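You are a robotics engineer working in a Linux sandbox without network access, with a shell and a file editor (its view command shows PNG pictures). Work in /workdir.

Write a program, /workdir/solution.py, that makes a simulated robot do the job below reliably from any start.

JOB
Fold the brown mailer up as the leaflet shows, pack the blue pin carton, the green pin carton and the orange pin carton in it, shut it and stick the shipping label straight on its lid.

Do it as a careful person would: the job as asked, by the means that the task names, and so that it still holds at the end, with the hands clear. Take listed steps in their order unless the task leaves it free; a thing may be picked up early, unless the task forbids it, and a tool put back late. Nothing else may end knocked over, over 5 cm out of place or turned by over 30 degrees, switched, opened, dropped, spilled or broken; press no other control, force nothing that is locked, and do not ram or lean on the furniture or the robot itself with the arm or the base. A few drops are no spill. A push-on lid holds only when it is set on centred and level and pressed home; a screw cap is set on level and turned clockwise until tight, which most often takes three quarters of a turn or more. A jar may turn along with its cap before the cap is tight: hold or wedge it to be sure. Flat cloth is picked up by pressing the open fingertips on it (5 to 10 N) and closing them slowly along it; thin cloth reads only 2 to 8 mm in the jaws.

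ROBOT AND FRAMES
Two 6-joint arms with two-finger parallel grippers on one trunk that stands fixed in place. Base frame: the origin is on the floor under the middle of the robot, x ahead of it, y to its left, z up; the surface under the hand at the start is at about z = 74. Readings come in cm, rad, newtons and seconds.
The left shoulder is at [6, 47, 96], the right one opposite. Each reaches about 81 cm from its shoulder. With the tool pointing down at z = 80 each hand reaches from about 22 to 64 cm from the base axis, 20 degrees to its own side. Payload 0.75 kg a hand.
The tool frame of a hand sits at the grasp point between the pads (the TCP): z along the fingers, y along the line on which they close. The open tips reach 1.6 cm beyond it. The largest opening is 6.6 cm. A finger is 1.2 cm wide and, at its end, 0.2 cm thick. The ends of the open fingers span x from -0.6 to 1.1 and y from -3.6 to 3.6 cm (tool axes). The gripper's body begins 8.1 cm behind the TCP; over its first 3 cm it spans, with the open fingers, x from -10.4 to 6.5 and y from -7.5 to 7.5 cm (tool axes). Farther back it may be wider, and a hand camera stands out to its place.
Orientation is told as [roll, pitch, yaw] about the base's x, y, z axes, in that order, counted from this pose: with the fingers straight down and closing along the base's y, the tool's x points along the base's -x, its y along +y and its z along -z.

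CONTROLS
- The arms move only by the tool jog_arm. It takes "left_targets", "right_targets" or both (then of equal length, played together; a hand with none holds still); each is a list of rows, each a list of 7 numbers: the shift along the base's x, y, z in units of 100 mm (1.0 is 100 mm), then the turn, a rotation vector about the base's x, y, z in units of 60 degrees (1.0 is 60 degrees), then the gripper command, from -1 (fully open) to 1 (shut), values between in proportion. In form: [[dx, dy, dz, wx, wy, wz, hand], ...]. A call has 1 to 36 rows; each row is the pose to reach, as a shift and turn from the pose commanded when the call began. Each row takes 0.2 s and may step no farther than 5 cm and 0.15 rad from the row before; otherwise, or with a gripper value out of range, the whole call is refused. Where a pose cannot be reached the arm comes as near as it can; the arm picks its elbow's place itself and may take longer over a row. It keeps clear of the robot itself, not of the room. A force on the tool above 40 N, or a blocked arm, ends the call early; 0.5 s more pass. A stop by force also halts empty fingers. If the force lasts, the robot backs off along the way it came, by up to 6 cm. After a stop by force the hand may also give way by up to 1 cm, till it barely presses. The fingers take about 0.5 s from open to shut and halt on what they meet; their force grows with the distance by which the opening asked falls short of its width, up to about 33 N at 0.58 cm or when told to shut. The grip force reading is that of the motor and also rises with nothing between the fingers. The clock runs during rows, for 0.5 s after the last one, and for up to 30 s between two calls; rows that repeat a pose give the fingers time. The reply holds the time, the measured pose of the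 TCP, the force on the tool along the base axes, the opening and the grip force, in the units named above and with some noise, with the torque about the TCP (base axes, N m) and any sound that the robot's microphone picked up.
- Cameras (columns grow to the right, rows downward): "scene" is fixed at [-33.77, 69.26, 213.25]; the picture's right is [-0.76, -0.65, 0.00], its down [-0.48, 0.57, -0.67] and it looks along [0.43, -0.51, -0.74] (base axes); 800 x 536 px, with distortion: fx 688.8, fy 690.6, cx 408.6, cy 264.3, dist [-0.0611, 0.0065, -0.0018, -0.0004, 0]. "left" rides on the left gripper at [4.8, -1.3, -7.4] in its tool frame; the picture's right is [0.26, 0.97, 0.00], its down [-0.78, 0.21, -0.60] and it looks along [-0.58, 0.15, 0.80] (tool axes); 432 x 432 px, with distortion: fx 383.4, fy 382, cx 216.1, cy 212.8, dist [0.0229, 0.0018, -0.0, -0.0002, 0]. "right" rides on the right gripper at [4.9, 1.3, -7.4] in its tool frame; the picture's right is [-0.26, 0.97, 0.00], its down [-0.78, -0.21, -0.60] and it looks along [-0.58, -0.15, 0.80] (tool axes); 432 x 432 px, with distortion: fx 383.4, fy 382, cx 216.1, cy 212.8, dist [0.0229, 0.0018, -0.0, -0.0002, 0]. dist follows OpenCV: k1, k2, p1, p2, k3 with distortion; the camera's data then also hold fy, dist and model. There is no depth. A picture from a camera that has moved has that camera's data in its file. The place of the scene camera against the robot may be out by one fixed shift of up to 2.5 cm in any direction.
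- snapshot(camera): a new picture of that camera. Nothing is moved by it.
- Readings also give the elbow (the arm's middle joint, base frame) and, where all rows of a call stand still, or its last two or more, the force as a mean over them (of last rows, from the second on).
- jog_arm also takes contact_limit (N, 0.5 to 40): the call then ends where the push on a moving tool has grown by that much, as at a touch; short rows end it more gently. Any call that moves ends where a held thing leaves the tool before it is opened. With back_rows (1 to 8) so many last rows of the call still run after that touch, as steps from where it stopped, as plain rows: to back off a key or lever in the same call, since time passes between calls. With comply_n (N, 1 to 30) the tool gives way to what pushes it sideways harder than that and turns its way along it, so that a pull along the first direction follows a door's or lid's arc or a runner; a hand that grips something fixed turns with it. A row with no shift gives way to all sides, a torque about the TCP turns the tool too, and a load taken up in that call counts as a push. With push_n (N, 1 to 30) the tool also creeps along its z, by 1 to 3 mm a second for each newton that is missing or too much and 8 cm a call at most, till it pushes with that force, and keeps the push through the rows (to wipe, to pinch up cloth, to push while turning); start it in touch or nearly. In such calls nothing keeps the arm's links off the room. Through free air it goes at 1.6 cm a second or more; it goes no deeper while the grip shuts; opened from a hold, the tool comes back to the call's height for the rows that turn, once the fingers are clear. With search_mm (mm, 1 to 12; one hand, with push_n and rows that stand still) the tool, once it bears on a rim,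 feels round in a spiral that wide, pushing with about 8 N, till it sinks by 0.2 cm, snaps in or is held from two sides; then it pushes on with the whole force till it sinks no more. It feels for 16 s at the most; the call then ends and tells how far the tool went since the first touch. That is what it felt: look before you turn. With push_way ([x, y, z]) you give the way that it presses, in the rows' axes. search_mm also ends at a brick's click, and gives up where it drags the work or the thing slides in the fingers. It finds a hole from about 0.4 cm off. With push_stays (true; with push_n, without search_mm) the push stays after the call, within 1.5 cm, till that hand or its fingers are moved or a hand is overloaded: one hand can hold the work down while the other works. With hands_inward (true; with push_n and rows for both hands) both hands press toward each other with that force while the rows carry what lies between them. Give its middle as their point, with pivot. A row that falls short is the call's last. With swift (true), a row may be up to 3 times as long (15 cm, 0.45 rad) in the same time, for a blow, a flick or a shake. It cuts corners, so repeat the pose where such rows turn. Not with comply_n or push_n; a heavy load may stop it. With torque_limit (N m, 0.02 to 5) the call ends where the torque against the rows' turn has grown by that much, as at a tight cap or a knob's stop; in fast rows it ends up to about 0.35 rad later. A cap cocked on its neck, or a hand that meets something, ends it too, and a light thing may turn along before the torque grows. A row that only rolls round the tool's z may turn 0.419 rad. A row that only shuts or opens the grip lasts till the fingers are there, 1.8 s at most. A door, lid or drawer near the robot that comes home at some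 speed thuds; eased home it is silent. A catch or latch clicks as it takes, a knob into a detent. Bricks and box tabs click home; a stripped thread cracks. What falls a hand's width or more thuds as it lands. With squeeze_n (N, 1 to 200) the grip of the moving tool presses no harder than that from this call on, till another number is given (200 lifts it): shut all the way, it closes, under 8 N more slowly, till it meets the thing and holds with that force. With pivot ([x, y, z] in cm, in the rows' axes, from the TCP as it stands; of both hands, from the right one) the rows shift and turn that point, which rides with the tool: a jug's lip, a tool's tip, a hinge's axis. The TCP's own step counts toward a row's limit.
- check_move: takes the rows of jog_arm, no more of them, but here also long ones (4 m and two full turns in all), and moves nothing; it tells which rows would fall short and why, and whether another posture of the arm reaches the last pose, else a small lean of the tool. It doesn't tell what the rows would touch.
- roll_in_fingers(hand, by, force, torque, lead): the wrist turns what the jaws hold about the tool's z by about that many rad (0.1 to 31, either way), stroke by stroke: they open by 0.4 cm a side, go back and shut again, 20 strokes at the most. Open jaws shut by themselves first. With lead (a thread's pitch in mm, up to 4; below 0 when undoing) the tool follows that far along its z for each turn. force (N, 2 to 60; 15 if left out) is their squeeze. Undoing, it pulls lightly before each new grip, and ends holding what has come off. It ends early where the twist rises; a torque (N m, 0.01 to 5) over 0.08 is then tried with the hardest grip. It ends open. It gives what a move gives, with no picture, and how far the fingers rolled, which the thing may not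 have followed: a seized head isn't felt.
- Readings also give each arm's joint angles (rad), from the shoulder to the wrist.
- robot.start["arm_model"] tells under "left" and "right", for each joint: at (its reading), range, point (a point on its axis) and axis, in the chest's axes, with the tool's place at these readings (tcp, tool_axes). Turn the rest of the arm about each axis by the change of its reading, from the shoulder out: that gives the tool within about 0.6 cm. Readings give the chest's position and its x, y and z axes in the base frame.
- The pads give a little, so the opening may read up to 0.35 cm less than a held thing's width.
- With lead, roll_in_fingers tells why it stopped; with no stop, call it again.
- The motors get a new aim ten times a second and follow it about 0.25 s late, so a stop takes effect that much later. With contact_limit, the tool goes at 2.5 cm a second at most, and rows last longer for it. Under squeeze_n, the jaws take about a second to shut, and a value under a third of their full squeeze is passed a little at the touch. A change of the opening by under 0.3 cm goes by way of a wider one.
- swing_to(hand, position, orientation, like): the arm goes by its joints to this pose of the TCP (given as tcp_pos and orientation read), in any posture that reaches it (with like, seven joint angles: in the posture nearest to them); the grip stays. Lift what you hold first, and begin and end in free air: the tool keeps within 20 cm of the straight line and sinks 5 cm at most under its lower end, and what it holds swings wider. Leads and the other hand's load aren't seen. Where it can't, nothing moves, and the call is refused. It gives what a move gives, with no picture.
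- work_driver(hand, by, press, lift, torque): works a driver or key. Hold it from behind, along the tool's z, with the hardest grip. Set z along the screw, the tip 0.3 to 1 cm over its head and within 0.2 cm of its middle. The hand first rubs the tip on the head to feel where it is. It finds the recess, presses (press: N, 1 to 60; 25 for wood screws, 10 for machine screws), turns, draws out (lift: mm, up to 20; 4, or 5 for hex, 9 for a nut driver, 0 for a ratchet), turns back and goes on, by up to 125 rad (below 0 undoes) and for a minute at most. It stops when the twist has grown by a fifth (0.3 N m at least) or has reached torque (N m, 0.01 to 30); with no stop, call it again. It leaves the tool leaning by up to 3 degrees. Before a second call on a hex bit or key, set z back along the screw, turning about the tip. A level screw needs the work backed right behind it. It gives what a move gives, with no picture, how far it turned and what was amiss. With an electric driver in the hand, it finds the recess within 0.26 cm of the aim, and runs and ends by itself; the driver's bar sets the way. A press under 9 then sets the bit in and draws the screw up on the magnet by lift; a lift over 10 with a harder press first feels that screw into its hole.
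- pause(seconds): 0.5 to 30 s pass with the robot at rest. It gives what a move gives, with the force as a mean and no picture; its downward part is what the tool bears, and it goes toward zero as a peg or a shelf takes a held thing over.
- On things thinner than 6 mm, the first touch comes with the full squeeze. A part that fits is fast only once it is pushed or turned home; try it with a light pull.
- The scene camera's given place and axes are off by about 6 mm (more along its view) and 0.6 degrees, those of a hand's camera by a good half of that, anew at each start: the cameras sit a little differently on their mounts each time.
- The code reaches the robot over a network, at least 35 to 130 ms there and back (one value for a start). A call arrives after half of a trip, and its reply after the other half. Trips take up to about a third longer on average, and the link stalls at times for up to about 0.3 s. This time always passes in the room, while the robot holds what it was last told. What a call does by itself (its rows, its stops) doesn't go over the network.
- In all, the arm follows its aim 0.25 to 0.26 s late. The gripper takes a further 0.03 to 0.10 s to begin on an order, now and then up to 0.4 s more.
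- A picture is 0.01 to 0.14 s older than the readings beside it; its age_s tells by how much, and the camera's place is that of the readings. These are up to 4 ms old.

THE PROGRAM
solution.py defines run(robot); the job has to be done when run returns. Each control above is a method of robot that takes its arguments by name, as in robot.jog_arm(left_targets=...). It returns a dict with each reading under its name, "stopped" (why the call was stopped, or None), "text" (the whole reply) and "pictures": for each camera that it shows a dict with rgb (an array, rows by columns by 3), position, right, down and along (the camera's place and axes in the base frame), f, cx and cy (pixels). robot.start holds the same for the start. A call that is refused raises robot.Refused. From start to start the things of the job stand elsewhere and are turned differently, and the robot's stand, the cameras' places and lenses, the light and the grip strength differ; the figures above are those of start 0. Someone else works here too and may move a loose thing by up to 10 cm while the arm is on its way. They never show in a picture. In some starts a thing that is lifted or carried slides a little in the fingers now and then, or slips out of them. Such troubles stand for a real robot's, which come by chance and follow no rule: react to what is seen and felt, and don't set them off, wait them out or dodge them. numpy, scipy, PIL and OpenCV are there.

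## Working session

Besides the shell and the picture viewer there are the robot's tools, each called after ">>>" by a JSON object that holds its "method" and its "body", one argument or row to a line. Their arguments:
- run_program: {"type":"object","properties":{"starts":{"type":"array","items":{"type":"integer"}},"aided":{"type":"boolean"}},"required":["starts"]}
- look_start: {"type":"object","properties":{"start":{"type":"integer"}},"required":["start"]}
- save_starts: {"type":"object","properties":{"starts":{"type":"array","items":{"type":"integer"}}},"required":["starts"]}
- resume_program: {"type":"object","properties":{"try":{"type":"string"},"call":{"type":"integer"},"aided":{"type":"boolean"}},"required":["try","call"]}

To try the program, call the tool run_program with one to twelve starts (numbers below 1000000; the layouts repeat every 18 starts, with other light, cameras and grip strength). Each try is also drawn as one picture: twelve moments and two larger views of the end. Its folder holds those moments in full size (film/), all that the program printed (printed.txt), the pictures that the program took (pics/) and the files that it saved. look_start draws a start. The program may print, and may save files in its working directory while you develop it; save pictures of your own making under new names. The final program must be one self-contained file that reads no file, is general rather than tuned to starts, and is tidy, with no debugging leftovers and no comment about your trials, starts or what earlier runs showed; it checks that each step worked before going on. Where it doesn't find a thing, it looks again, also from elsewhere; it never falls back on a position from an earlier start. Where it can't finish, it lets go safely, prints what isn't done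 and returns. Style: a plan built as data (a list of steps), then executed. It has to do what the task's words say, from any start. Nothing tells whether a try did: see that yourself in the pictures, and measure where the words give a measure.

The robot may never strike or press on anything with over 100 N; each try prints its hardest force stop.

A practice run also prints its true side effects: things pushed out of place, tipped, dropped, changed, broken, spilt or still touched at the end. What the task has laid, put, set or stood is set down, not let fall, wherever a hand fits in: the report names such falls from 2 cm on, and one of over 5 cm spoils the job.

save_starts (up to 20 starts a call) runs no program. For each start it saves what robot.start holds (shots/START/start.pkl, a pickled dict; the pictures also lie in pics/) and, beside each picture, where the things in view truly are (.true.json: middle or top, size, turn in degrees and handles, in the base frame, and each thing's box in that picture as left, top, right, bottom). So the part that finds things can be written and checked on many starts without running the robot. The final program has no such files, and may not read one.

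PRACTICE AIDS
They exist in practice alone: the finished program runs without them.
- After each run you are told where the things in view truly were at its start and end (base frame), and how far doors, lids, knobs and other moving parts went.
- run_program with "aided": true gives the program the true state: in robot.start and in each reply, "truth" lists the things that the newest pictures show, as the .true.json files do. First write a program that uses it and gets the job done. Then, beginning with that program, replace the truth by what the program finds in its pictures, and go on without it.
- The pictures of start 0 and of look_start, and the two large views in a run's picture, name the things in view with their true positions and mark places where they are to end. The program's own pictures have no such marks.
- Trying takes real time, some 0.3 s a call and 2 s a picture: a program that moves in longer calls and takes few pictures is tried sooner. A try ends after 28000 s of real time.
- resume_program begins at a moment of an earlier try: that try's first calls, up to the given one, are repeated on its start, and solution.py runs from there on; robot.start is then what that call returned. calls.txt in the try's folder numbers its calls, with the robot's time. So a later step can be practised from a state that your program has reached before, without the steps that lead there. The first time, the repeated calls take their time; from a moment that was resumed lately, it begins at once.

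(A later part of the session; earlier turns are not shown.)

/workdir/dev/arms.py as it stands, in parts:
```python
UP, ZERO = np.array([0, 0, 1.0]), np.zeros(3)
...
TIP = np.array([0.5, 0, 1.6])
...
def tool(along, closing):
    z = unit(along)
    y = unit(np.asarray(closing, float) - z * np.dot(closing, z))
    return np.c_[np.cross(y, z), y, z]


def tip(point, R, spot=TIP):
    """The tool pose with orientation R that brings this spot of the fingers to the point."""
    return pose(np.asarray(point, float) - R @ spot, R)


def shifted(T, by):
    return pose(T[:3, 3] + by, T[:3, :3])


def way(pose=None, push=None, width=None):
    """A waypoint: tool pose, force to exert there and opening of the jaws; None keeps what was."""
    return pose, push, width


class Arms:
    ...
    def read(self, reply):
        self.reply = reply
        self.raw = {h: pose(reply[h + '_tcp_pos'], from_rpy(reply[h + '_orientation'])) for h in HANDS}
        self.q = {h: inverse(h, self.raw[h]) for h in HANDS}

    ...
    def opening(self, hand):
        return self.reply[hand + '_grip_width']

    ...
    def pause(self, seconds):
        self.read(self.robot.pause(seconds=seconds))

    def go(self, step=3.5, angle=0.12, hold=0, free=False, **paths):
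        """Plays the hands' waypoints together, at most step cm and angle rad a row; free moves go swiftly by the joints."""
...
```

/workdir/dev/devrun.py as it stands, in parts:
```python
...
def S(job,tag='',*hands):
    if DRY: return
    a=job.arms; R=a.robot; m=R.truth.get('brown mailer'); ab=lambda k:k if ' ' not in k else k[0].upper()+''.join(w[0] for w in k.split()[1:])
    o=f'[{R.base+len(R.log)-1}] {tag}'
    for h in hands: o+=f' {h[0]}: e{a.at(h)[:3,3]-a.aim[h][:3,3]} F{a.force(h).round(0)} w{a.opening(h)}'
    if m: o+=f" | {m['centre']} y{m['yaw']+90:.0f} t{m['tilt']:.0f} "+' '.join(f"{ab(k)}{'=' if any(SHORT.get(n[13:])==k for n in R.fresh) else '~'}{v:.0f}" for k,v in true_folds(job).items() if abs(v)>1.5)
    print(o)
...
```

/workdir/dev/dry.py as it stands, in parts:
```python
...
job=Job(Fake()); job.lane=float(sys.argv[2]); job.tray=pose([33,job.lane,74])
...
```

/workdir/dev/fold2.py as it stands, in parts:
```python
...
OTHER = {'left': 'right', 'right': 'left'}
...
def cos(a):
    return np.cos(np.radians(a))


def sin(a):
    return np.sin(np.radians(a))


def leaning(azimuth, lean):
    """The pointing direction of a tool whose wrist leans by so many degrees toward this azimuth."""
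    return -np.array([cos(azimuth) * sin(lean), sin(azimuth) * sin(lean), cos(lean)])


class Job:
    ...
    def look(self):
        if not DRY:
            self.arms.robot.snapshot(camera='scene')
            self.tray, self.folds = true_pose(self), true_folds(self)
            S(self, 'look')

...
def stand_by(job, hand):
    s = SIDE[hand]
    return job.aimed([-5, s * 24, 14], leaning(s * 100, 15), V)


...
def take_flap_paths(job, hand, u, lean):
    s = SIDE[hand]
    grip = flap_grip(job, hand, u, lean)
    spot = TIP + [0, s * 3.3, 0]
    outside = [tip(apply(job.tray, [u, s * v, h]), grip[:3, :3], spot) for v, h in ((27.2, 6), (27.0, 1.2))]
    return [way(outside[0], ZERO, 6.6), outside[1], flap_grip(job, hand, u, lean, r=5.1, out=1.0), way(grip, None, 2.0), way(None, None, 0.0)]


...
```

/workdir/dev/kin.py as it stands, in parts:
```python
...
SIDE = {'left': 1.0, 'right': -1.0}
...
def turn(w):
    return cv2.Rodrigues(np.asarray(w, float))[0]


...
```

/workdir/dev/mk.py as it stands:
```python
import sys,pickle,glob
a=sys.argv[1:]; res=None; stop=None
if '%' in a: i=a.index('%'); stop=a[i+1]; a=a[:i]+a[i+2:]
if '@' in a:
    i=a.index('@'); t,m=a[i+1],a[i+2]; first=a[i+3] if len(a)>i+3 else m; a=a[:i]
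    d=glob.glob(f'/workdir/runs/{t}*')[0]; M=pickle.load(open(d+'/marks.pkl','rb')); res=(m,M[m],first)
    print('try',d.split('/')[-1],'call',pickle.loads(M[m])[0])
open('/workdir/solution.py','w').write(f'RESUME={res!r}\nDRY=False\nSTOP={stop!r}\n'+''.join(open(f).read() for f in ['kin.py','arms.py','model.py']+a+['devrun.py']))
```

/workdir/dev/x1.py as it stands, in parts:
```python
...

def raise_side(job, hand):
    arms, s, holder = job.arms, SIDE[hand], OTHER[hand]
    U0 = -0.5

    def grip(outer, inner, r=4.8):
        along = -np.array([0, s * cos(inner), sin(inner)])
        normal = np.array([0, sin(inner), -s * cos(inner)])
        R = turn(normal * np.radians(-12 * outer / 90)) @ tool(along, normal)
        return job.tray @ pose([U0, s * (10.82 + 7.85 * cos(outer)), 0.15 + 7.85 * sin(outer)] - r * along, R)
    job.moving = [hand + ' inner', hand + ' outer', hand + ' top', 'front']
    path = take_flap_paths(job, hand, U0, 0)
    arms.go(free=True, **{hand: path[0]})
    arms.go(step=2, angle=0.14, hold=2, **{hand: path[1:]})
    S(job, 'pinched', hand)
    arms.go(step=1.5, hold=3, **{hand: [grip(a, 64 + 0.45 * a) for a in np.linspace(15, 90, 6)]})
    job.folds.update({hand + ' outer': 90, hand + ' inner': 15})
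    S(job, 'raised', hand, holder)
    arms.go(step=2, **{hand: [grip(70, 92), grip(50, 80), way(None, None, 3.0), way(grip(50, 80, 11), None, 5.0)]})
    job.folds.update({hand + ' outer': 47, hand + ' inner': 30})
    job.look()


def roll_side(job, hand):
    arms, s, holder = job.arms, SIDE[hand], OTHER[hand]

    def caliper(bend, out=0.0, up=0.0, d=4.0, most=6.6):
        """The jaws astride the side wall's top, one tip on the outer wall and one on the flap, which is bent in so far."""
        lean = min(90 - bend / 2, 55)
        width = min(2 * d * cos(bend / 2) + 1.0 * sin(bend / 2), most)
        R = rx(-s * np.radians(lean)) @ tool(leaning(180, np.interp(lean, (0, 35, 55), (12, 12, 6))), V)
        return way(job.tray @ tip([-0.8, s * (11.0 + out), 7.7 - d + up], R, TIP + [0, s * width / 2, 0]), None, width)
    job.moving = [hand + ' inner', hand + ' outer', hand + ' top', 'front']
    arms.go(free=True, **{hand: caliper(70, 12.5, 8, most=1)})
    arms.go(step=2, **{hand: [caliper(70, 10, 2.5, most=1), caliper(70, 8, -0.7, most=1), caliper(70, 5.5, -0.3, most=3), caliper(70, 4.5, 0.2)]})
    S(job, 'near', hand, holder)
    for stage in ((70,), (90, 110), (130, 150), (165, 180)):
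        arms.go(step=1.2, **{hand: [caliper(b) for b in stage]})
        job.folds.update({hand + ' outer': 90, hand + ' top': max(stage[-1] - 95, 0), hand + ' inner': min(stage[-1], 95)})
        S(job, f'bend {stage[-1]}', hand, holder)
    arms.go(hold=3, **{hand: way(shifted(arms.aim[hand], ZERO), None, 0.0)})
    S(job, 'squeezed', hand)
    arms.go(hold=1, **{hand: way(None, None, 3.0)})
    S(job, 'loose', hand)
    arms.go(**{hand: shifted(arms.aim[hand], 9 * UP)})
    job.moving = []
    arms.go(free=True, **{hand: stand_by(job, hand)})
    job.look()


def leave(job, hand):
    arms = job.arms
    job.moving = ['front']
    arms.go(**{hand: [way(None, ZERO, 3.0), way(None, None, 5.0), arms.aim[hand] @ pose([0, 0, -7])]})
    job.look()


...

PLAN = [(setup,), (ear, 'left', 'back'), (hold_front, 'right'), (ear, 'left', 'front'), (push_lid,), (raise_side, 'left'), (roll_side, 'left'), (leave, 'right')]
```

>>> {"method": "resume_program", "body": {
  "try": "023_start7",
  "call": 105,
  "aided": true
}}

```text
start 7: the program ran to its end; ended at 219 s after 13 calls; force stops 0; side effects: none; picture: runs/025_start7/film.png
truly, at the start (base frame, cm): brown mailer middle [34.5, -1.0, 74.1], turned -88.0 degrees; blue pin carton middle [51.0, 28.6, 74.8], turned -180.0 degrees; brown mailer inside top [34.9, -1.0, 74.3], turned -88.0 degrees; green pin carton middle [52.8, 21.8, 74.8], turned -9.0 degrees; orange pin carton middle [55.2, 35.8, 74.8], turned -17.0 degrees; shipping label middle [43.1, -52.7, 81.5], turned -108.0 degrees; brown mailer right outer wall middle [35.1, -15.5, 74.1], turned to -0.0 degrees (shut 90.0, open 0.0); brown mailer left inner wall middle [33.7, 21.4, 74.1], turned to 0.0 degrees (shut 90.0, open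 0.0); brown mailer right front ear middle [25.8, -14.4, 74.1], turned to -0.0 degrees (shut 90.0, open 0.0); brown mailer left wall top middle [33.8, 17.5, 74.1], turned to 0.0 degrees (shut 90.0, open 0.0); brown mailer right wall top middle [35.2, -19.5, 74.1], turned to 0.0 degrees (shut 90.0, open 0.0); brown mailer front wall middle [25.2, -1.4, 74.1], turned to -0.0 degrees (shut 90.0, open 0.0); brown mailer right back ear middle [44.2, -13.7, 74.1], turned to 0.0 degrees (shut 90.0, open 0.0); brown mailer left outer wall middle [34.0, 13.5, 74.1], turned to -0.0 degrees (shut 90.0, open 0.0); brown mailer back wall middle [43.8, -0.7, 74.1], turned to -0.0 degrees (shut 90.0, open 0.0); brown mailer left back ear middle [43.2, 12.3, 74.1], turned to 0.0 degrees (shut 90.0, open 0.0)
truly, at the end (base frame, cm): brown mailer middle [44.2, 2.9, 74.1], turned -89.0 degrees; blue pin carton middle [34.3, 48.1, 74.8], turned -90.0 degrees; green pin carton middle [26.4, 47.9, 74.8], turned 90.0 degrees; orange pin carton middle [42.4, 48.6, 74.8], turned -91.0 degrees; shipping label middle [43.1, -52.7, 81.5], turned -108.0 degrees; brown mailer right front ear middle [37.7, -10.3, 77.5], turned to 0.5 degrees (shut 90.0, open 0.0); brown mailer front wall middle [37.4, 2.7, 77.6], turned to 71.2 degrees (shut 90.0, open 0.0); brown mailer left inner wall middle [43.9, 16.2, 83.0], turned to 70.2 degrees (shut 90.0, open 0.0); brown mailer left wall top middle [43.8, 18.5, 80.1], turned to 13.4 degrees (shut 90.0, open 0.0); brown mailer right outer wall middle [44.5, -11.6, 74.2], turned to 0.0 degrees (shut 90.0, open 0.0); brown mailer right lid wing middle [53.5, -9.3, 86.4], turned to 0.1 degrees (shut 90.0, open 0.0); brown mailer right back ear middle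 [51.1, -10.0, 77.5], turned to -1.1 degrees (shut 90.0, open 0.0); brown mailer right wall top middle [44.6, -15.6, 74.2], turned to 0.4 degrees (shut 90.0, open 0.0); brown mailer left outer wall middle [43.9, 16.1, 77.0], turned to 50.3 degrees (shut 90.0, open 0.0); brown mailer left lid wing middle [52.9, 15.5, 86.4], turned to 0.1 degrees (shut 90.0, open 0.0); brown mailer right inner wall middle [44.7, -19.0, 76.0], turned to 30.1 degrees (shut 90.0, open 0.0)
truly, parts that move: brown mailer right outer wall turns from 90 (shut) to 0 (open) degrees: -0 at the start, -0 to 0.1 on the way, 0 at the end; brown mailer left inner wall turns from 90 (shut) to 0 (open) degrees: 0 at the start, 0 to 127.3 on the way, 70.2 at the end; brown mailer right front ear turns from 90 (shut) to 0 (open) degrees: -0 at the start, -0 to 0.5 on the way, 0.5 at the end; brown mailer left wall top turns from 90 (shut) to 0 (open) degrees: 0 at the start, 0 to 31.6 on the way, 13.4 at the end; brown mailer right wall top turns from 90 (shut) to 0 (open) degrees: 0 at the start, 0 to 0.4 on the way, 0.4 at the end; brown mailer front wall turns from 90 (shut) to 0 (open) degrees: -0 at the start, -0 to 87.5 on the way, 71.2 at the end; brown mailer right back ear turns from 90 (shut) to 0 (open) degrees: 0 at the start, -1.1 to 0 on the way, -1.1 at the end; brown mailer left outer wall turns from 90 (shut) to 0 (open) degrees: -0 at the start, -0 to 90.4 on the way, 50.3 at the end
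```

```bash
cd /workdir; cat $(ls -d runs/* | tail -1)/out.txt
```

```text
== roll_side_left call 105 t 200.9
[107] near l: e[-0.11  0.02 -0.22] F[-0.  1. -3.] w6.55 r: e[-0.11 -0.08 -0.03] F[ 0.  0. 11.] w0.21 | [44.2, 2.7, 74.1] y-1 t0 front=87 back~72 Lo=85 Li=27 Lfe=92 Lbe=88 Ri~30
[108] bend 70 l: e[0.38 0.51 0.21] F[-6.  8.  6.] w6.59 r: e[-0.08 -0.11 -0.04] F[ 1. -0. 12.] w0.21 | [44.3, 2.7, 74.1] y-1 t0 front=87 back=75 Lo=90 Lt=11 Li=59 Lfe=93 Lbe=90 Ri~30
[109] bend 110 l: e[ 0.55  0.55 -0.05] F[-1.  4. -1.] w5.46 r: e[-0.08 -0.13 -0.04] F[ 0. -0. 13.] w0.21 | [44.3, 2.6, 74.1] y-1 t0 front=87 back=75 Lo=90 Lt=10 Li=98 Lfe=93 Lbe=90 Ri~30
[110] bend 150 l: e[0.6  0.37 0.29] F[-2.  4.  3.] w3.09 r: e[-0.05 -0.15 -0.04] F[-0. -1. 12.] w0.21 | [44.3, 2.6, 74.1] y-1 t0 front=87 back=75 Lo=90 Lt=16 Li=127 Lfe=92 Lbe=90 Ri~30
[111] bend 180 l: e[ 0.41 -0.3   0.66] F[0. 2. 3.] w2.39 r: e[-0.06 -0.14 -0.04] F[-1. -1. 13.] w0.21 | [44.2, 2.6, 74.2] y-1 t0 front=88 back=75 Lo=90 Lt=30 Li=123 Lfe=92 Lbe=90 Ri~30
[112] squeezed l: e[ 0.38 -0.29  0.66] F[ 3. -3.  7.] w2.39 | [44.2, 2.7, 74.1] y-1 t0 front=88 back=76 Lo=90 Lt=32 Li=122 Lfe=92 Lbe=90 Ri~30
[113] loose l: e[-0.11 -0.5   0.34] F[ 1. -2.  4.] w3.07 | [44.1, 2.7, 74.1] y0 t0 front=88 back=76 Lo=90 Lt=26 Li=122 Lfe=92 Lbe=90 Ri~30
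[116] look | [44.0, 2.9, 74.1] y1 t0 front=87 back=75 Lo=50 Lt=13 Li=70 Lfe~92 Lbe~85 Ri=30
== leave_right call 116 t 216.8
[118] look | [44.2, 2.9, 74.1] y1 t0 front=71 back~73 Lo=50 Lt=13 Li=70 Lfe~92 Lbe~85 Ri=30
== end call 118 t 218.8
```

```bash
cd /workdir/dev; python3 - <<'E'
s=open('x1.py').read()
i=s.index("    for stage in ((70,), (90, 110)"); j=s.index("def leave")
new='''    for stage in (((70, 4),), ((85, 2.4), (105, 2.0)), ((120, 2.6), (135, 3.4)), ((150, 4.3), (160, 5.0))):
        arms.go(step=1.2, **{hand: [caliper(b, d=d) for b, d in stage]})
        b = stage[-1][0]
        job.folds.update({hand + ' outer': 90, hand + ' top': max(b - 95, 0), hand + ' inner': min(b, 95)})
        S(job, f'bend {b}', hand, holder)


def seat(job, hand):
    arms, s, holder = job.arms, SIDE[hand], OTHER[hand]

    def jaws(h, width, down=0):
        return way(job.tray @ tip([-0.8, s * (11.0 - max(width, 1) / 2), h], tool(leaning(180, 12), V)), -down * UP, width)
    arms.go(step=1, hold=2, **{hand: [jaws(4.5, 3.0), jaws(4.5, 0)]})
    S(job, 'squeezed', hand)
    for f in (12, 24):
        arms.go(hold=2, **{hand: jaws(4.5, 0, f)})
        S(job, f'down {f}', hand)
    for k in range(3):
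        w = arms.opening(hand)
        arms.go(step=1, hold=1, **{hand: [jaws(4.5, w + 0.4), jaws(5.0, w + 0.4), jaws(5.0, w - 0.25)]})
        S(job, 'light', hand)
        arms.go(step=0.5, hold=1, **{hand: [jaws(4.0, w - 0.25, 12)]})
        S(job, 'drag', hand)
        arms.go(hold=2, **{hand: jaws(4.0, 0, 20)})
        S(job, 'squeezed', hand)
    arms.go(hold=1, **{hand: way(None, ZERO, 3.5)})
    S(job, 'loose', hand)
    arms.go(**{hand: shifted(arms.aim[hand], 9 * UP)})
    job.moving = []
    arms.go(free=True, **{hand: stand_by(job, hand)})
    job.look()


'''
s=s[:i]+new+s[j:]
s=s.replace("(roll_side, 'left'), (leave","(roll_side, 'left'), (seat, 'left'), (leave")
open('x1.py','w').write(s)
E
python3 mk.py fold2.py x1.py @ 023 roll_side_left
```

```text
try 023_start7 call 105
```

>>> {"method": "resume_program", "body": {
  "try": "023_start7",
  "call": 105,
  "aided": true
}}

```text
start 7: the program ran to its end; ended at 239 s after 24 calls; force stops 0; side effects: none; picture: runs/026_start7/film.png
truly, at the start (base frame, cm): brown mailer middle [34.5, -1.0, 74.1], turned -88.0 degrees; blue pin carton middle [51.0, 28.6, 74.8], turned -180.0 degrees; brown mailer inside top [34.9, -1.0, 74.3], turned -88.0 degrees; green pin carton middle [52.8, 21.8, 74.8], turned -9.0 degrees; orange pin carton middle [55.2, 35.8, 74.8], turned -17.0 degrees; shipping label middle [43.1, -52.7, 81.5], turned -108.0 degrees; brown mailer right outer wall middle [35.1, -15.5, 74.1], turned to -0.0 degrees (shut 90.0, open 0.0); brown mailer left inner wall middle [33.7, 21.4, 74.1], turned to 0.0 degrees (shut 90.0, open 0.0); brown mailer right front ear middle [25.8, -14.4, 74.1], turned to -0.0 degrees (shut 90.0, open 0.0); brown mailer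 left wall top middle [33.8, 17.5, 74.1], turned to 0.0 degrees (shut 90.0, open 0.0); brown mailer right wall top middle [35.2, -19.5, 74.1], turned to 0.0 degrees (shut 90.0, open 0.0); brown mailer front wall middle [25.2, -1.4, 74.1], turned to -0.0 degrees (shut 90.0, open 0.0); brown mailer right back ear middle [44.2, -13.7, 74.1], turned to 0.0 degrees (shut 90.0, open 0.0); brown mailer left outer wall middle [34.0, 13.5, 74.1], turned to -0.0 degrees (shut 90.0, open 0.0); brown mailer back wall middle [43.8, -0.7, 74.1], turned to -0.0 degrees (shut 90.0, open 0.0); brown mailer left back ear middle [43.2, 12.3, 74.1], turned to 0.0 degrees (shut 90.0, open 0.0)
truly, at the end (base frame, cm): brown mailer middle [44.3, 2.7, 74.1], turned -89.0 degrees; blue pin carton middle [34.3, 48.1, 74.8], turned -90.0 degrees; green pin carton middle [26.4, 47.9, 74.8], turned 90.0 degrees; orange pin carton middle [42.4, 48.6, 74.8], turned -91.0 degrees; shipping label middle [43.1, -52.7, 81.5], turned -108.0 degrees; brown mailer right front ear middle [37.7, -10.4, 77.5], turned to 0.5 degrees (shut 90.0, open 0.0); brown mailer front wall middle [37.5, 2.7, 77.6], turned to 71.2 degrees (shut 90.0, open 0.0); brown mailer left wall top middle [44.2, 18.2, 80.2], turned to 25.8 degrees (shut 90.0, open 0.0); brown mailer left inner wall middle [44.2, 15.2, 82.3], turned to 73.1 degrees (shut 90.0, open 0.0); brown mailer right outer wall middle [44.5, -11.8, 74.2], turned to 0.0 degrees (shut 90.0, open 0.0); brown mailer right lid wing middle [53.0, -9.6, 86.6], turned to 0.1 degrees (shut 90.0, open 0.0); brown mailer right back ear middle [51.0, -10.2, 77.6], turned to -1.1 degrees (shut 90.0, open 0.0); brown mailer right wall top middle [44.5, -15.7, 74.2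], turned to 0.4 degrees (shut 90.0, open 0.0); brown mailer left outer wall middle [44.2, 15.9, 77.0], turned to 51.1 degrees (shut 90.0, open 0.0); brown mailer left lid wing middle [52.8, 15.2, 86.6], turned to 0.1 degrees (shut 90.0, open 0.0); brown mailer left front ear middle [39.8, 13.2, 78.3], turned to 90.0 degrees (shut 90.0, open 0.0)
truly, parts that move: brown mailer right outer wall turns from 90 (shut) to 0 (open) degrees: -0 at the start, -0 to 0.2 on the way, 0 at the end; brown mailer left inner wall turns from 90 (shut) to 0 (open) degrees: 0 at the start, 0 to 124.8 on the way, 73.1 at the end; brown mailer right front ear turns from 90 (shut) to 0 (open) degrees: -0 at the start, -0 to 0.5 on the way, 0.5 at the end; brown mailer left wall top turns from 90 (shut) to 0 (open) degrees: 0 at the start, 0 to 53 on the way, 25.8 at the end; brown mailer right wall top turns from 90 (shut) to 0 (open) degrees: 0 at the start, 0 to 0.4 on the way, 0.4 at the end; brown mailer front wall turns from 90 (shut) to 0 (open) degrees: -0 at the start, -0 to 89.2 on the way, 71.2 at the end; brown mailer right back ear turns from 90 (shut) to 0 (open) degrees: 0 at the start, -1.1 to 0 on the way, -1.1 at the end; brown mailer left outer wall turns from 90 (shut) to 0 (open) degrees: -0 at the start, -0 to 90.4 on the way, 51.1 at the end
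```

```bash
cd /workdir; cat $(ls -d runs/* | tail -1)/out.txt
```

```text
== roll_side_left call 105 t 200.9
[107] near l: e[-0.14  0.07 -0.24] F[ 0.  1. -3.] w6.57 r: e[-0.11 -0.08 -0.04] F[ 0.  0. 12.] w0.21 | [44.2, 2.7, 74.1] y-1 t0 front=87 back~74 Lo=85 Li=27 Lfe=92 Lbe=88 Ri~30
[108] bend 70 l: e[0.42 0.5  0.21] F[-6.  8.  6.] w6.59 r: e[-0.08 -0.12 -0.04] F[ 1. -0. 11.] w0.21 | [44.3, 2.6, 74.1] y-1 t0 front=87 back=76 Lo=90 Lt=11 Li=59 Lfe=93 Lbe=90 Ri~30
[109] bend 105 l: e[0.61 0.44 0.06] F[ 1.  1. -1.] w3.28 r: e[-0.01 -0.21 -0.03] F[-1. -2. 14.] w0.23 | [44.4, 2.4, 74.2] y-2 t0 front=87 back=75 Lo=90 Lt=9 Li=92 Lfe=94 Lbe=90 Ri~30
[110] bend 135 l: e[0.64 0.33 0.4 ] F[-2.  5.  5.] w3.53 r: e[-0.   -0.22 -0.03] F[-1. -1. 13.] w0.23 | [44.4, 2.5, 74.1] y-2 t0 front=87 back=75 Lo=90 Lt=12 Li=115 Lfe=93 Lbe=90 Ri~30
[111] bend 160 l: e[0.83 0.13 1.18] F[-5.  7. 13.] w2.9 r: e[ 0.01 -0.22 -0.04] F[-0. -2. 13.] w0.23 | [44.4, 2.4, 74.1] y-2 t0 front=87 back=75 Lo=90 Lt=23 Li=124 Lfe=92 Lbe=90 Ri~30
== seat_left call 111 t 212.1
[112] squeezed l: e[-0.2  -0.23 -0.15] F[ 4. -6. -3.] w2.5 | [44.0, 2.8, 74.3] y0 t1 front=89 back=76 Lo=90 Lt=30 Li=123 Lfe=92 Lbe=90 Ri~30
[113] down 12 l: e[-0.24 -0.15 -0.26] F[-1.  0. 11.] w2.44 | [43.9, 2.8, 74.1] y1 t0 front=88 back=76 Lo=90 Lt=32 Li=122 Lfe=92 Lbe=90 Ri~30
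[114] down 24 l: e[-0.22 -0.03 -0.41] F[ 1. -3. 21.] w2.21 | [43.9, 2.8, 74.1] y1 t0 front=88 back=76 Lo=90 Lt=35 Li=122 Lfe=92 Lbe=90 Ri~30
[115] light l: e[ 0.23  0.22 -0.33] F[ 2. -3.  1.] w2.31 | [44.1, 2.7, 74.1] y0 t0 front=88 back=76 Lo=90 Lt=28 Li=125 Lfe=92 Lbe=90 Ri~30
[116] drag l: e[0.27 0.3  0.42] F[-1.  4. 20.] w2.25 | [44.1, 2.7, 74.1] y0 t0 front=88 back=76 Lo=90 Lt=33 Li=123 Lfe=92 Lbe=90 Ri~30
[117] squeezed l: e[0.26 0.03 0.16] F[ 0. -0. 21.] w1.81 | [44.1, 2.7, 74.1] y0 t0 front=88 back=77 Lo=90 Lt=40 Li=123 Lfe=91 Lbe=90 Ri~30
[118] light l: e[ 0.14  0.11 -0.49] F[ 3. -2. -1.] w1.99 | [44.1, 2.7, 74.1] y0 t0 front=88 back=77 Lo=90 Lt=34 Li=125 Lfe=92 Lbe=90 Ri~30
[119] drag l: e[0.23 0.18 0.25] F[-4.  6. 21.] w1.93 | [44.1, 2.6, 74.1] y-1 t0 front=88 back=78 Lo=90 Lt=38 Li=124 Lfe=92 Lbe=90 Ri~30
[120] squeezed l: e[ 0.23  0.19 -0.14] F[ 2. -1. 17.] w1.36 | [44.1, 2.7, 74.1] y-1 t0 front=88 back=78 Lo=90 Lt=47 Li=124 Lfe=90 Lbe=90 Ri~30
[121] light l: e[-0.14  0.09 -0.98] F[ 3. -4.  1.] w1.55 | [44.2, 2.6, 74.2] y-1 t1 front=88 back=78 Lo=90 Lt=44 Li=124 Lfe=90 Lbe=90 Ri~30
[122] drag l: e[-0.09  0.17 -0.13] F[-2.  4. 17.] w1.45 | [44.2, 2.6, 74.1] y-1 t0 front=87 back=79 Lo=90 Lt=47 Li=123 Lfe=90 Lbe=90 Ri~30
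[123] squeezed l: e[-0.1   0.34 -0.33] F[-0.  1. 20.] w1.01 | [44.2, 2.6, 74.1] y-1 t0 front=87 back=79 Lo=90 Lt=53 Li=123 Lfe=90 Lbe=90 Ri~30
[124] loose l: e[-0.24 -0.29 -0.45] F[-0. -1. -2.] w3.55 | [44.1, 2.8, 74.1] y0 t0 front=87 back=79 Lo=89 Lt=40 Li=113 Lfe=90 Lbe=89 Ri~30
[127] look | [44.1, 2.8, 74.1] y0 t0 front=87 back=78 Lo=51 Lt=26 Li=73 Lfe~90 Lbe~85 Ri=30
== leave_right call 127 t 236.9
[129] look | [44.3, 2.7, 74.1] y1 t0 front=71 back~77 Lo=51 Lt=26 Li=73 Lfe~90 Lbe~85 Ri~30
== end call 129 t 239.1
```

```bash
cd /workdir/dev; python3 - <<'E'
s=open('x1.py').read()
i=s.index("    arms.go(step=1, hold=2, **{hand: [jaws(4.5, 3.0)"); j=s.index("    arms.go(hold=1, **{hand: way(None, ZERO, 3.5)})")
new='''    arms.go(step=1, hold=2, **{hand: [jaws(3.0, 3.6), jaws(3.0, 0)]})
    S(job, 'squeezed', hand)
    arms.pause(3)
    S(job, 'creep', hand)
    for k in range(6):
        w = arms.opening(hand)
        h = (3.0, 2.5, 2.0, 1.5, 1.5, 1.5)[k]
        arms.go(step=1, hold=3, **{hand: [jaws(h, w + 0.9), jaws(h, w + 0.9), jaws(h, 0, 6), jaws(h, 0, 24)]})
        S(job, 'squeezed', hand)
    arms.pause(3)
    S(job, 'creep', hand)
'''
s=s[:i]+new+s[j:]
open('x1.py','w').write(s)
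E
python3 mk.py fold2.py x1.py @ 026 seat_left
```

```text
try 026_start7 call 111
```

>>> {"method": "resume_program", "body": {
  "try": "026_start7",
  "call": 111,
  "aided": true
}}

```text
start 7: the program ran to its end; ended at 246 s after 15 calls; force stops 0; side effects: none; picture: runs/027_start7/film.png
truly, at the start (base frame, cm): brown mailer middle [34.5, -1.0, 74.1], turned -88.0 degrees; blue pin carton middle [51.0, 28.6, 74.8], turned -180.0 degrees; brown mailer inside top [34.9, -1.0, 74.3], turned -88.0 degrees; green pin carton middle [52.8, 21.8, 74.8], turned -9.0 degrees; orange pin carton middle [55.2, 35.8, 74.8], turned -17.0 degrees; shipping label middle [43.1, -52.7, 81.5], turned -108.0 degrees; brown mailer right outer wall middle [35.1, -15.5, 74.1], turned to -0.0 degrees (shut 90.0, open 0.0); brown mailer left inner wall middle [33.7, 21.4, 74.1], turned to 0.0 degrees (shut 90.0, open 0.0); brown mailer right front ear middle [25.8, -14.4, 74.1], turned to -0.0 degrees (shut 90.0, open 0.0); brown mailer left wall top middle [33.8, 17.5, 74.1], turned to 0.0 degrees (shut 90.0, open 0.0); brown mailer right wall top middle [35.2, -19.5, 74.1], turned to 0.0 degrees (shut 90.0, open 0.0); brown mailer front wall middle [25.2, -1.4, 74.1], turned to -0.0 degrees (shut 90.0, open 0.0); brown mailer right back ear middle [44.2, -13.7, 74.1], turned to 0.0 degrees (shut 90.0, open 0.0); brown mailer left outer wall middle [34.0, 13.5, 74.1], turned to -0.0 degrees (shut 90.0, open 0.0); brown mailer back wall middle [43.8, -0.7, 74.1], turned to -0.0 degrees (shut 90.0, open 0.0); brown mailer left back ear middle [43.2, 12.3, 74.1], turned to 0.0 degrees (shut 90.0, open 0.0)
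truly, at the end (base frame, cm): brown mailer middle [44.4, 2.5, 74.1], turned -91.0 degrees; blue pin carton middle [34.3, 48.1, 74.8], turned -90.0 degrees; green pin carton middle [26.4, 47.9, 74.8], turned 90.0 degrees; orange pin carton middle [42.4, 48.6, 74.8], turned -91.0 degrees; shipping label middle [43.1, -52.7, 81.5], turned -108.0 degrees; brown mailer right front ear middle [37.3, -10.3, 77.5], turned to 0.5 degrees (shut 90.0, open 0.0); brown mailer front wall middle [37.5, 2.7, 77.6], turned to 71.2 degrees (shut 90.0, open 0.0); brown mailer left wall top middle [44.7, 18.0, 80.2], turned to 33.4 degrees (shut 90.0, open 0.0); brown mailer right outer wall middle [44.1, -12.0, 74.2], turned to 0.3 degrees (shut 90.0, open 0.0); brown mailer right lid wing middle [52.5, -10.0, 86.6], turned to 0.1 degrees (shut 90.0, open 0.0); brown mailer left inner wall middle [44.6, 14.7, 81.9], turned to 73.3 degrees (shut 90.0, open 0.0); brown mailer right back ear middle [50.6, -10.6, 77.6], turned to -1.1 degrees (shut 90.0, open 0.0); brown mailer right wall top middle [44.0, -15.9, 74.2], turned to 0.4 degrees (shut 90.0, open 0.0); brown mailer right inner wall middle [43.9, -19.4, 76.0], turned to 30.1 degrees (shut 90.0, open 0.0); brown mailer lid middle [52.8, 2.4, 86.6], turned to 0.4 degrees (shut 90.0, open 0.0); brown mailer left outer wall middle [44.6, 15.7, 77.0], turned to 51.3 degrees (shut 90.0, open 0.0)
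truly, parts that move: brown mailer right outer wall turns from 90 (shut) to 0 (open) degrees: -0 at the start, -0 to 0.3 on the way, 0.3 at the end; brown mailer left inner wall turns from 90 (shut) to 0 (open) degrees: 0 at the start, 0 to 124.5 on the way, 73.3 at the end; brown mailer right front ear turns from 90 (shut) to 0 (open) degrees: -0 at the start, -0 to 0.5 on the way, 0.5 at the end; brown mailer left wall top turns from 90 (shut) to 0 (open) degrees: 0 at the start, 0 to 60.6 on the way, 33.4 at the end; brown mailer right wall top turns from 90 (shut) to 0 (open) degrees: 0 at the start, 0 to 0.4 on the way, 0.4 at the end; brown mailer front wall turns from 90 (shut) to 0 (open) degrees: -0 at the start, -0 to 87.8 on the way, 71.2 at the end; brown mailer right back ear turns from 90 (shut) to 0 (open) degrees: 0 at the start, -1.1 to 0 on the way, -1.1 at the end; brown mailer left outer wall turns from 90 (shut) to 0 (open) degrees: -0 at the start, -0 to 90.4 on the way, 51.3 at the end
```

```bash
cd /workdir; cat $(ls -d runs/* | tail -1)/out.txt
```

```text
== seat_left call 111 t 212.1
[112] squeezed l: e[-0.08 -0.57  0.29] F[ 5. -6. -0.] w2.94 | [44.2, 2.6, 74.1] y-1 t0 front=88 back=76 Lo=90 Lt=30 Li=123 Lfe=92 Lbe=90 Ri~30
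[113] creep l: e[-0.09 -0.44  0.29] F[ 2. -5.  2.] w2.67 | [44.2, 2.6, 74.1] y-1 t0 front=88 back=76 Lo=90 Lt=34 Li=122 Lfe=92 Lbe=90 Ri~30
[114] squeezed l: e[ 0.1   0.   -0.34] F[ 4. -4. 17.] w1.7 | [44.3, 2.6, 74.1] y-1 t0 front=87 back=77 Lo=90 Lt=45 Li=124 Lfe=90 Lbe=90 Ri~30
[115] squeezed l: e[-0.03  0.25 -0.49] F[ 2. -2. 20.] w1.07 | [44.4, 2.5, 74.1] y-1 t0 front=87 back=78 Lo=90 Lt=53 Li=124 Lfe=90 Lbe=90 Ri~30
[116] squeezed l: e[ 0.08  0.26 -0.26] F[ 0. -0. 24.] w0.94 | [44.5, 2.5, 74.1] y-2 t0 front=87 back=78 Lo=90 Lt=56 Li=123 Lfe=90 Lbe=90 Ri~30
[117] squeezed l: e[-0.19  0.36 -0.75] F[ 1. -0. 20.] w0.84 | [44.5, 2.5, 74.1] y-2 t0 front=87 back=79 Lo=90 Lt=58 Li=122 Lfe=90 Lbe=90 Ri~30
[118] squeezed l: e[-0.15  0.37 -0.93] F[ 4. -4. 16.] w0.84 | [44.4, 2.5, 74.1] y-2 t0 front=88 back=80 Lo=90 Lt=58 Li=122 Lfe=90 Lbe=90 Ri~30
[119] squeezed l: e[-0.05  0.27 -0.78] F[ 2. -3. 20.] w0.84 | [44.5, 2.5, 74.1] y-2 t0 front=88 back=80 Lo=90 Lt=59 Li=120 Lfe=90 Lbe=90 Ri~30
[120] creep l: e[-0.05  0.28 -0.8 ] F[ 2. -2. 21.] w0.84 | [44.5, 2.5, 74.1] y-2 t0 front=88 back=81 Lo=90 Lt=61 Li=119 Lfe=90 Lbe=90 Ri~30
[121] loose l: e[-0.09 -0.11 -0.53] F[ 1. -1. -3.] w3.57 | [44.5, 2.5, 74.1] y-2 t0 front=88 back=81 Lo=90 Lt=50 Li=115 Lfe=90 Lbe=90 Ri~30
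[124] look | [44.4, 2.5, 74.1] y-1 t0 front=87 back=78 Lo~51 Lt=33 Li=73 Lfe~90 Lbe~85 Ri=30
== leave_right call 124 t 244.0
[126] look | [44.4, 2.5, 74.1] y-1 t0 front=71 back~77 Lo=51 Lt=33 Li=73 Lfe~90 Lbe~85 Ri=30
== end call 126 t 246.2
```

```bash
cd /workdir/dev; python3 - <<'E'
s=open('x1.py').read()
i=s.index("def raise_side"); j=s.index("def roll_side")
new='''def raise_side(job, hand):
    arms, s, holder = job.arms, SIDE[hand], OTHER[hand]

    def grip(outer, flap, r, lean=10):
        along = -np.array([0, s * cos(flap), sin(flap)])
        normal = np.array([0, sin(flap), -s * cos(flap)])
        R = turn(normal * np.radians(-lean)) @ tool(along, normal)
        return job.tray @ tip([-1.0, s * (10.82 + 7.31 * cos(outer)), 0.15 + 7.31 * sin(outer)] - r * along, R)
    job.moving = [hand + ' inner', hand + ' outer', hand + ' top', 'front']
    path = take_flap_paths(job, hand, -0.5, 0)
    arms.go(free=True, **{hand: path[0]})
    arms.go(step=2, angle=0.14, hold=2, **{hand: path[1:]})
    S(job, 'pinched', hand)
    arms.go(step=1.5, **{hand: [grip(25, 64, 3.8, 3), grip(55, 64, 3.9, 5)]})
    S(job, 'raised', hand)
    arms.go(step=1.5, **{hand: [way(None, None, 1.2), grip(55, 64, -0.1, 5)]})
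    S(job, 'deep', hand)
    arms.go(hold=2, **{hand: way(None, None, 0.0)})
    S(job, 'clamped', hand)
    for stage in (((40, 85),), ((15, 105),), ((45, 110), (75, 112)), ((45, 100),)):
        arms.go(step=1.5, **{hand: [grip(o, f, -0.1) for o, f in stage]})
        S(job, f'at {stage[-1]}', hand)
    arms.go(step=2.5, **{hand: [way(None, None, 3.0), way(grip(40, 100, 9.5), None, 4.0)]})
    job.folds.update({hand + ' outer': 40, hand + ' top': 40, hand + ' inner': 15})
    job.look()


'''
s=s[:i]+new+s[j:]
s=s.replace("for stage in (((70, 4),), ((85, 2.4), (105, 2.0)), ((120, 2.6), (135, 3.4)), ((150, 4.3), (160, 5.0))):","for stage in (((70, 4),), ((90, 4), (110, 4)), ((130, 4), (150, 4)), ((165, 4.3),)):")
s=s.replace("caliper(70, 10, 2.5, most=1), caliper(70, 8, -0.7, most=1),","caliper(70, 10.5, 1.5, most=1), caliper(70, 8, -1.0, most=1),")
s=s.replace("""    arms.pause(3)
    S(job, 'creep', hand)
    for k in range(6):""","""    for k in range(2):""").replace("""    arms.pause(3)
    S(job, 'creep', hand)
""","")
open('x1.py','w').write(s)
E
python3 dry.py fold2.py,x1.py 3 | tail -14; python3 mk.py fold2.py x1.py @ 022 roll_side_left raise_side_left
```

```text
== ear ('left', 'front') 27 # 14
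  #20 line 423 ear n=6: [l front 0.0 finger@5]
  #21 line 429 ear n=4: [l front 0.4 finger@0]
== push_lid () 40 # 22
== raise_side ('left',) 46 # 24
  #31 line 488 raise_side n=3: [l left wing 0.6 stub@2]
== roll_side ('left',) 63 # 34
  #40 line 509 roll_side n=2: [l left front ear 0.7 finger@1]
== seat ('left',) 73 # 40
  #41 line 520 seat n=6: [l left front ear 0.0 finger@3]
  #42 line 525 seat n=15: [l left front ear 0.0 finger@0]
  #43 line 525 seat n=15: [l left front ear 0.0 finger@0]
== leave ('right',) 87 # 46
end 88.35000000000004
try 022_start7 call 100
```

>>> {"method": "resume_program", "body": {
  "try": "022_start7",
  "call": 100,
  "aided": true
}}

```text
start 7: the program ran to its end; ended at 214 s after 14 calls; force stops 0; side effects: mailer front is still touched; mailer left inner is still touched; picture: runs/028_start7/film.png
truly, at the start (base frame, cm): brown mailer middle [34.5, -1.0, 74.1], turned -88.0 degrees; blue pin carton middle [51.0, 28.6, 74.8], turned -180.0 degrees; brown mailer inside top [34.9, -1.0, 74.3], turned -88.0 degrees; green pin carton middle [52.8, 21.8, 74.8], turned -9.0 degrees; orange pin carton middle [55.2, 35.8, 74.8], turned -17.0 degrees; shipping label middle [43.1, -52.7, 81.5], turned -108.0 degrees; brown mailer right outer wall middle [35.1, -15.5, 74.1], turned to -0.0 degrees (shut 90.0, open 0.0); brown mailer left inner wall middle [33.7, 21.4, 74.1], turned to 0.0 degrees (shut 90.0, open 0.0); brown mailer right front ear middle [25.8, -14.4, 74.1], turned to -0.0 degrees (shut 90.0, open 0.0); brown mailer left wall top middle [33.8, 17.5, 74.1], turned to 0.0 degrees (shut 90.0, open 0.0); brown mailer right wall top middle [35.2, -19.5, 74.1], turned to 0.0 degrees (shut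 90.0, open 0.0); brown mailer front wall middle [25.2, -1.4, 74.1], turned to -0.0 degrees (shut 90.0, open 0.0); brown mailer right back ear middle [44.2, -13.7, 74.1], turned to 0.0 degrees (shut 90.0, open 0.0); brown mailer left outer wall middle [34.0, 13.5, 74.1], turned to -0.0 degrees (shut 90.0, open 0.0); brown mailer back wall middle [43.8, -0.7, 74.1], turned to -0.0 degrees (shut 90.0, open 0.0); brown mailer left back ear middle [43.2, 12.3, 74.1], turned to 0.0 degrees (shut 90.0, open 0.0)
truly, at the end (base frame, cm): brown mailer middle [46.2, 0.0, 74.1], turned -101.0 degrees; blue pin carton middle [34.3, 48.1, 74.8], turned -90.0 degrees; brown mailer inside top [46.6, -0.1, 74.3], turned -101.0 degrees; green pin carton middle [26.4, 47.9, 74.8], turned 90.0 degrees; orange pin carton middle [42.4, 48.6, 74.8], turned -91.0 degrees; shipping label middle [43.1, -52.7, 81.5], turned -108.0 degrees; brown mailer left inner wall middle [49.4, 16.6, 81.1], turned to 77.5 degrees (shut 90.0, open 0.0); brown mailer right front ear middle [38.2, -11.8, 77.7], turned to 0.5 degrees (shut 90.0, open 0.0); brown mailer front wall middle [40.7, 1.0, 77.8], turned to 90.6 degrees (shut 90.0, open 0.0); brown mailer left outer wall middle [48.9, 13.9, 75.8], turned to 26.0 degrees (shut 90.0, open 0.0); brown mailer left front ear middle [45.1, 10.8, 77.6], turned to 91.7 degrees (shut 90.0, open 0.0); brown mailer right outer wall middle [43.5, -14.3, 74.2], turned to 0.0 degrees (shut 90.0, open 0.0); brown mailer left lid wing middle [57.6, 10.4, 86.4], turned to 0.1 degrees (shut 90.0, open 0.0); brown mailer right back ear middle [50.3, -14.1, 77.5], turned to -1.1 degrees (shut 90.0, open 0.0); brown mailer back wall middle [52.8, -1.3, 77.7], turned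 to 73.1 degrees (shut 90.0, open 0.0); brown mailer right wall top middle [42.7, -18.2, 74.2], turned to 0.4 degrees (shut 90.0, open 0.0)
truly, parts that move: brown mailer right outer wall turns from 90 (shut) to 0 (open) degrees: -0 at the start, -0 to 0.2 on the way, 0 at the end; brown mailer left inner wall turns from 90 (shut) to 0 (open) degrees: 0 at the start, 0 to 104.3 on the way, 77.5 at the end; brown mailer right front ear turns from 90 (shut) to 0 (open) degrees: -0 at the start, -0 to 0.5 on the way, 0.5 at the end; brown mailer left wall top turns from 90 (shut) to 0 (open) degrees: 0 at the start, -1.9 to 12.6 on the way, 1.1 at the end; brown mailer right wall top turns from 90 (shut) to 0 (open) degrees: 0 at the start, 0 to 0.4 on the way, 0.4 at the end; brown mailer front wall turns from 90 (shut) to 0 (open) degrees: -0 at the start, -0 to 90.6 on the way, 90.6 at the end; brown mailer right back ear turns from 90 (shut) to 0 (open) degrees: 0 at the start, -1.1 to 0 on the way, -1.1 at the end; brown mailer left outer wall turns from 90 (shut) to 0 (open) degrees: -0 at the start, -0.1 to 54 on the way, 26 at the end
```

```bash
cd /workdir; cat $(ls -d runs/* | tail -1)/out.txt
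```

```text
== raise_side_left call 100 t 189.0
[102] pinched l: e[ 0.2   0.31 -0.09] F[-3.  3.  1.] w0.21 | [44.2, 2.8, 74.1] y0 t0 front=87 back=77 Lo=2 Lt=8 Li=53 Lfe=92 Lbe=85 Ri~30
[103] raised l: e[ 0.04  0.33 -0.53] F[ 0.  1. -5.] w0.21 | [44.2, 2.8, 74.3] y0 t1 front=89 back=77 Lo=54 Lt=-2 Li=14 Lfe=92 Lbe=85 Ri~30
[104] deep l: e[ 1.27  2.44 -0.3 ] F[-5. 15.  6.] w1.66 | [44.7, 1.9, 74.1] y-3 t0 front=89 back=75 Lo=15 Lt=13 Li=64 Lfe=92 Lbe=85 Ri~30
[105] clamped l: e[ 1.32  2.48 -0.29] F[-3. 15.  3.] w1.62 | [44.7, 1.9, 74.1] y-3 t0 front=89 back=75 Lo=15 Lt=13 Li=63 Lfe=92 Lbe=85 Ri~30
[106] at (40, 85) l: e[1.17 1.87 0.01] F[-1.  9.  3.] w0.29 | [44.6, 1.9, 74.2] y-2 t0 front=90 back=75 Lo=10 Lt=11 Li=68 Lfe=92 Lbe=85 Ri~30
[107] at (15, 105) l: e[ 0.77 -0.2   1.25] F[-2.  3. 13.] w0.21 | [44.5, 2.0, 74.2] y-1 t0 front=89 back=74 Li=104 Lfe=92 Lbe=85 Ri~30
[108] at (75, 112) l: e[1.13 2.48 0.13] F[-8. 17.  8.] w0.36 | [44.7, 1.9, 74.1] y-2 t0 front=88 back=74 Lo=34 Lt=6 Li=82 Lfe=92 Lbe=85 Ri~30
[109] at (45, 100) l: e[ 0.97  1.33 -0.2 ] F[ 6.  1. -1.] w0.25 | [44.7, 1.9, 74.2] y-2 t0 front=89 back=74 Lo=13 Lt=7 Li=85 Lfe=92 Lbe=85 Ri~30
[111] look | [44.7, 1.9, 74.1] y-2 t0 front=88 back=74 Lo=15 Li=52 Lfe=92 Lbe=85 Ri~30
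== roll_side_left call 111 t 206.8
[113] near l: e[ 1.66  2.53 -0.22] F[-3. 12.  2.] w6.59 r: e[ 0.57 -0.94 -0.1 ] F[-1. -6. 14.] w0.27 | [45.2, 1.4, 74.1] y-5 t0 front=88 back=73 Lo=22 Li=89 Lfe=92 Lbe=85 Ri~30
   ! 114 ['stopped in row 4 (left hand): the arm was blocked; the commanded pose is now the measured one']
Traceback (most recent call last):
  File "solution.py", line 887, in run
    p[0](job,*p[1:])
    ~~~~^^^^^^^^^^^^
  File "solution.py", line 797, in roll_side
    arms.go(step=1.2, **{hand: [caliper(b, d=d) for b, d in stage]})
    ~~~~~~~^^^^^^^^^^^^^^^^^^^^^^^^^^^^^^^^^^^^^^^^^^^^^^^^^^^^^^^^^
  File "solution.py", line 208, in go
    self.send({h: commands[h][first:first + 36] for h in HANDS}, free)
    ~~~~~~~~~^^^^^^^^^^^^^^^^^^^^^^^^^^^^^^^^^^^^^^^^^^^^^^^^^^^^^^^^^
  File "solution.py", line 243, in send
    raise Trouble(f'the arms were stopped: {self.reply["stopped"]}')
<run_path>.Trouble: the arms were stopped: stopped in row 4 (left hand): the arm was blocked; the commanded pose is now the measured one
```

```bash
cd /workdir/dev; python3 - <<'E'
s=open('x1.py').read()
s=s.replace("def grip(outer, flap, r, lean=10):","def grip(outer, flap, r, lean=10, width=0.0):")
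s=s.replace("return job.tray @ tip([-1.0, s * (10.82 + 7.31 * cos(outer)), 0.15 + 7.31 * sin(outer)] - r * along, R)","return way(job.tray @ tip([-1.0, s * (10.82 + 7.31 * cos(outer)), 0.15 + 7.31 * sin(outer)] - r * along, R, TIP + [0, s * max(width - 0.3, 0) / 2, 0]), None, width)")
s=s.replace("[grip(25, 64, 3.8, 3), grip(55, 64, 3.9, 5)]","[grip(25, 64, 3.8, 3), grip(55, 75, 3.9, 5), grip(88, 92, 3.9, 5)]")
s=s.replace("[way(None, None, 1.2), grip(55, 64, -0.1, 5)]","[grip(85, 92, 3.9, 5, 2), grip(72, 84, 3.9, 5, 5.5), grip(72, 80, 1.5, 5, 5.5), grip(72, 80, -0.1, 5, 5.5)]")
s=s.replace("""    arms.go(hold=2, **{hand: way(None, None, 0.0)})
    S(job, 'clamped', hand)""","""    arms.go(hold=3, step=0.7, **{hand: grip(72, 80, -0.1, 5)})
    S(job, 'clamped', hand)""")
s=s.replace("for stage in (((40, 85),), ((15, 105),), ((45, 110), (75, 112)), ((45, 100),)):","for stage in (((50, 95),), ((18, 108),), ((40, 108),)):")
s=s.replace("[way(None, None, 3.0), way(grip(40, 100, 9.5), None, 4.0)]","[grip(40, 108, 0.5, 10, 2.0), grip(40, 105, 4, 10, 3.0), grip(38, 100, 9.5, 10, 3.0)]")
open('x1.py','w').write(s)
E
python3 dry.py fold2.py,x1.py 3 | tail -12; python3 mk.py fold2.py x1.py @ 022 roll_side_left raise_side_left
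```

```text
  #21 line 429 ear n=4: [l front 0.4 finger@0]
== push_lid () 40 # 22
== raise_side ('left',) 46 # 24
  #31 line 488 raise_side n=3: [l left wing 0.6 stub@2]
== roll_side ('left',) 63 # 33
  #39 line 509 roll_side n=2: [l left front ear 0.7 finger@1]
== seat ('left',) 74 # 39
  #40 line 520 seat n=6: [l left front ear 0.0 finger@3]
  #41 line 525 seat n=15: [l left front ear 0.0 finger@0]
  #42 line 525 seat n=15: [l left front ear 0.0 finger@0]
== leave ('right',) 87 # 45
end 88.70000000000003
try 022_start7 call 100
```

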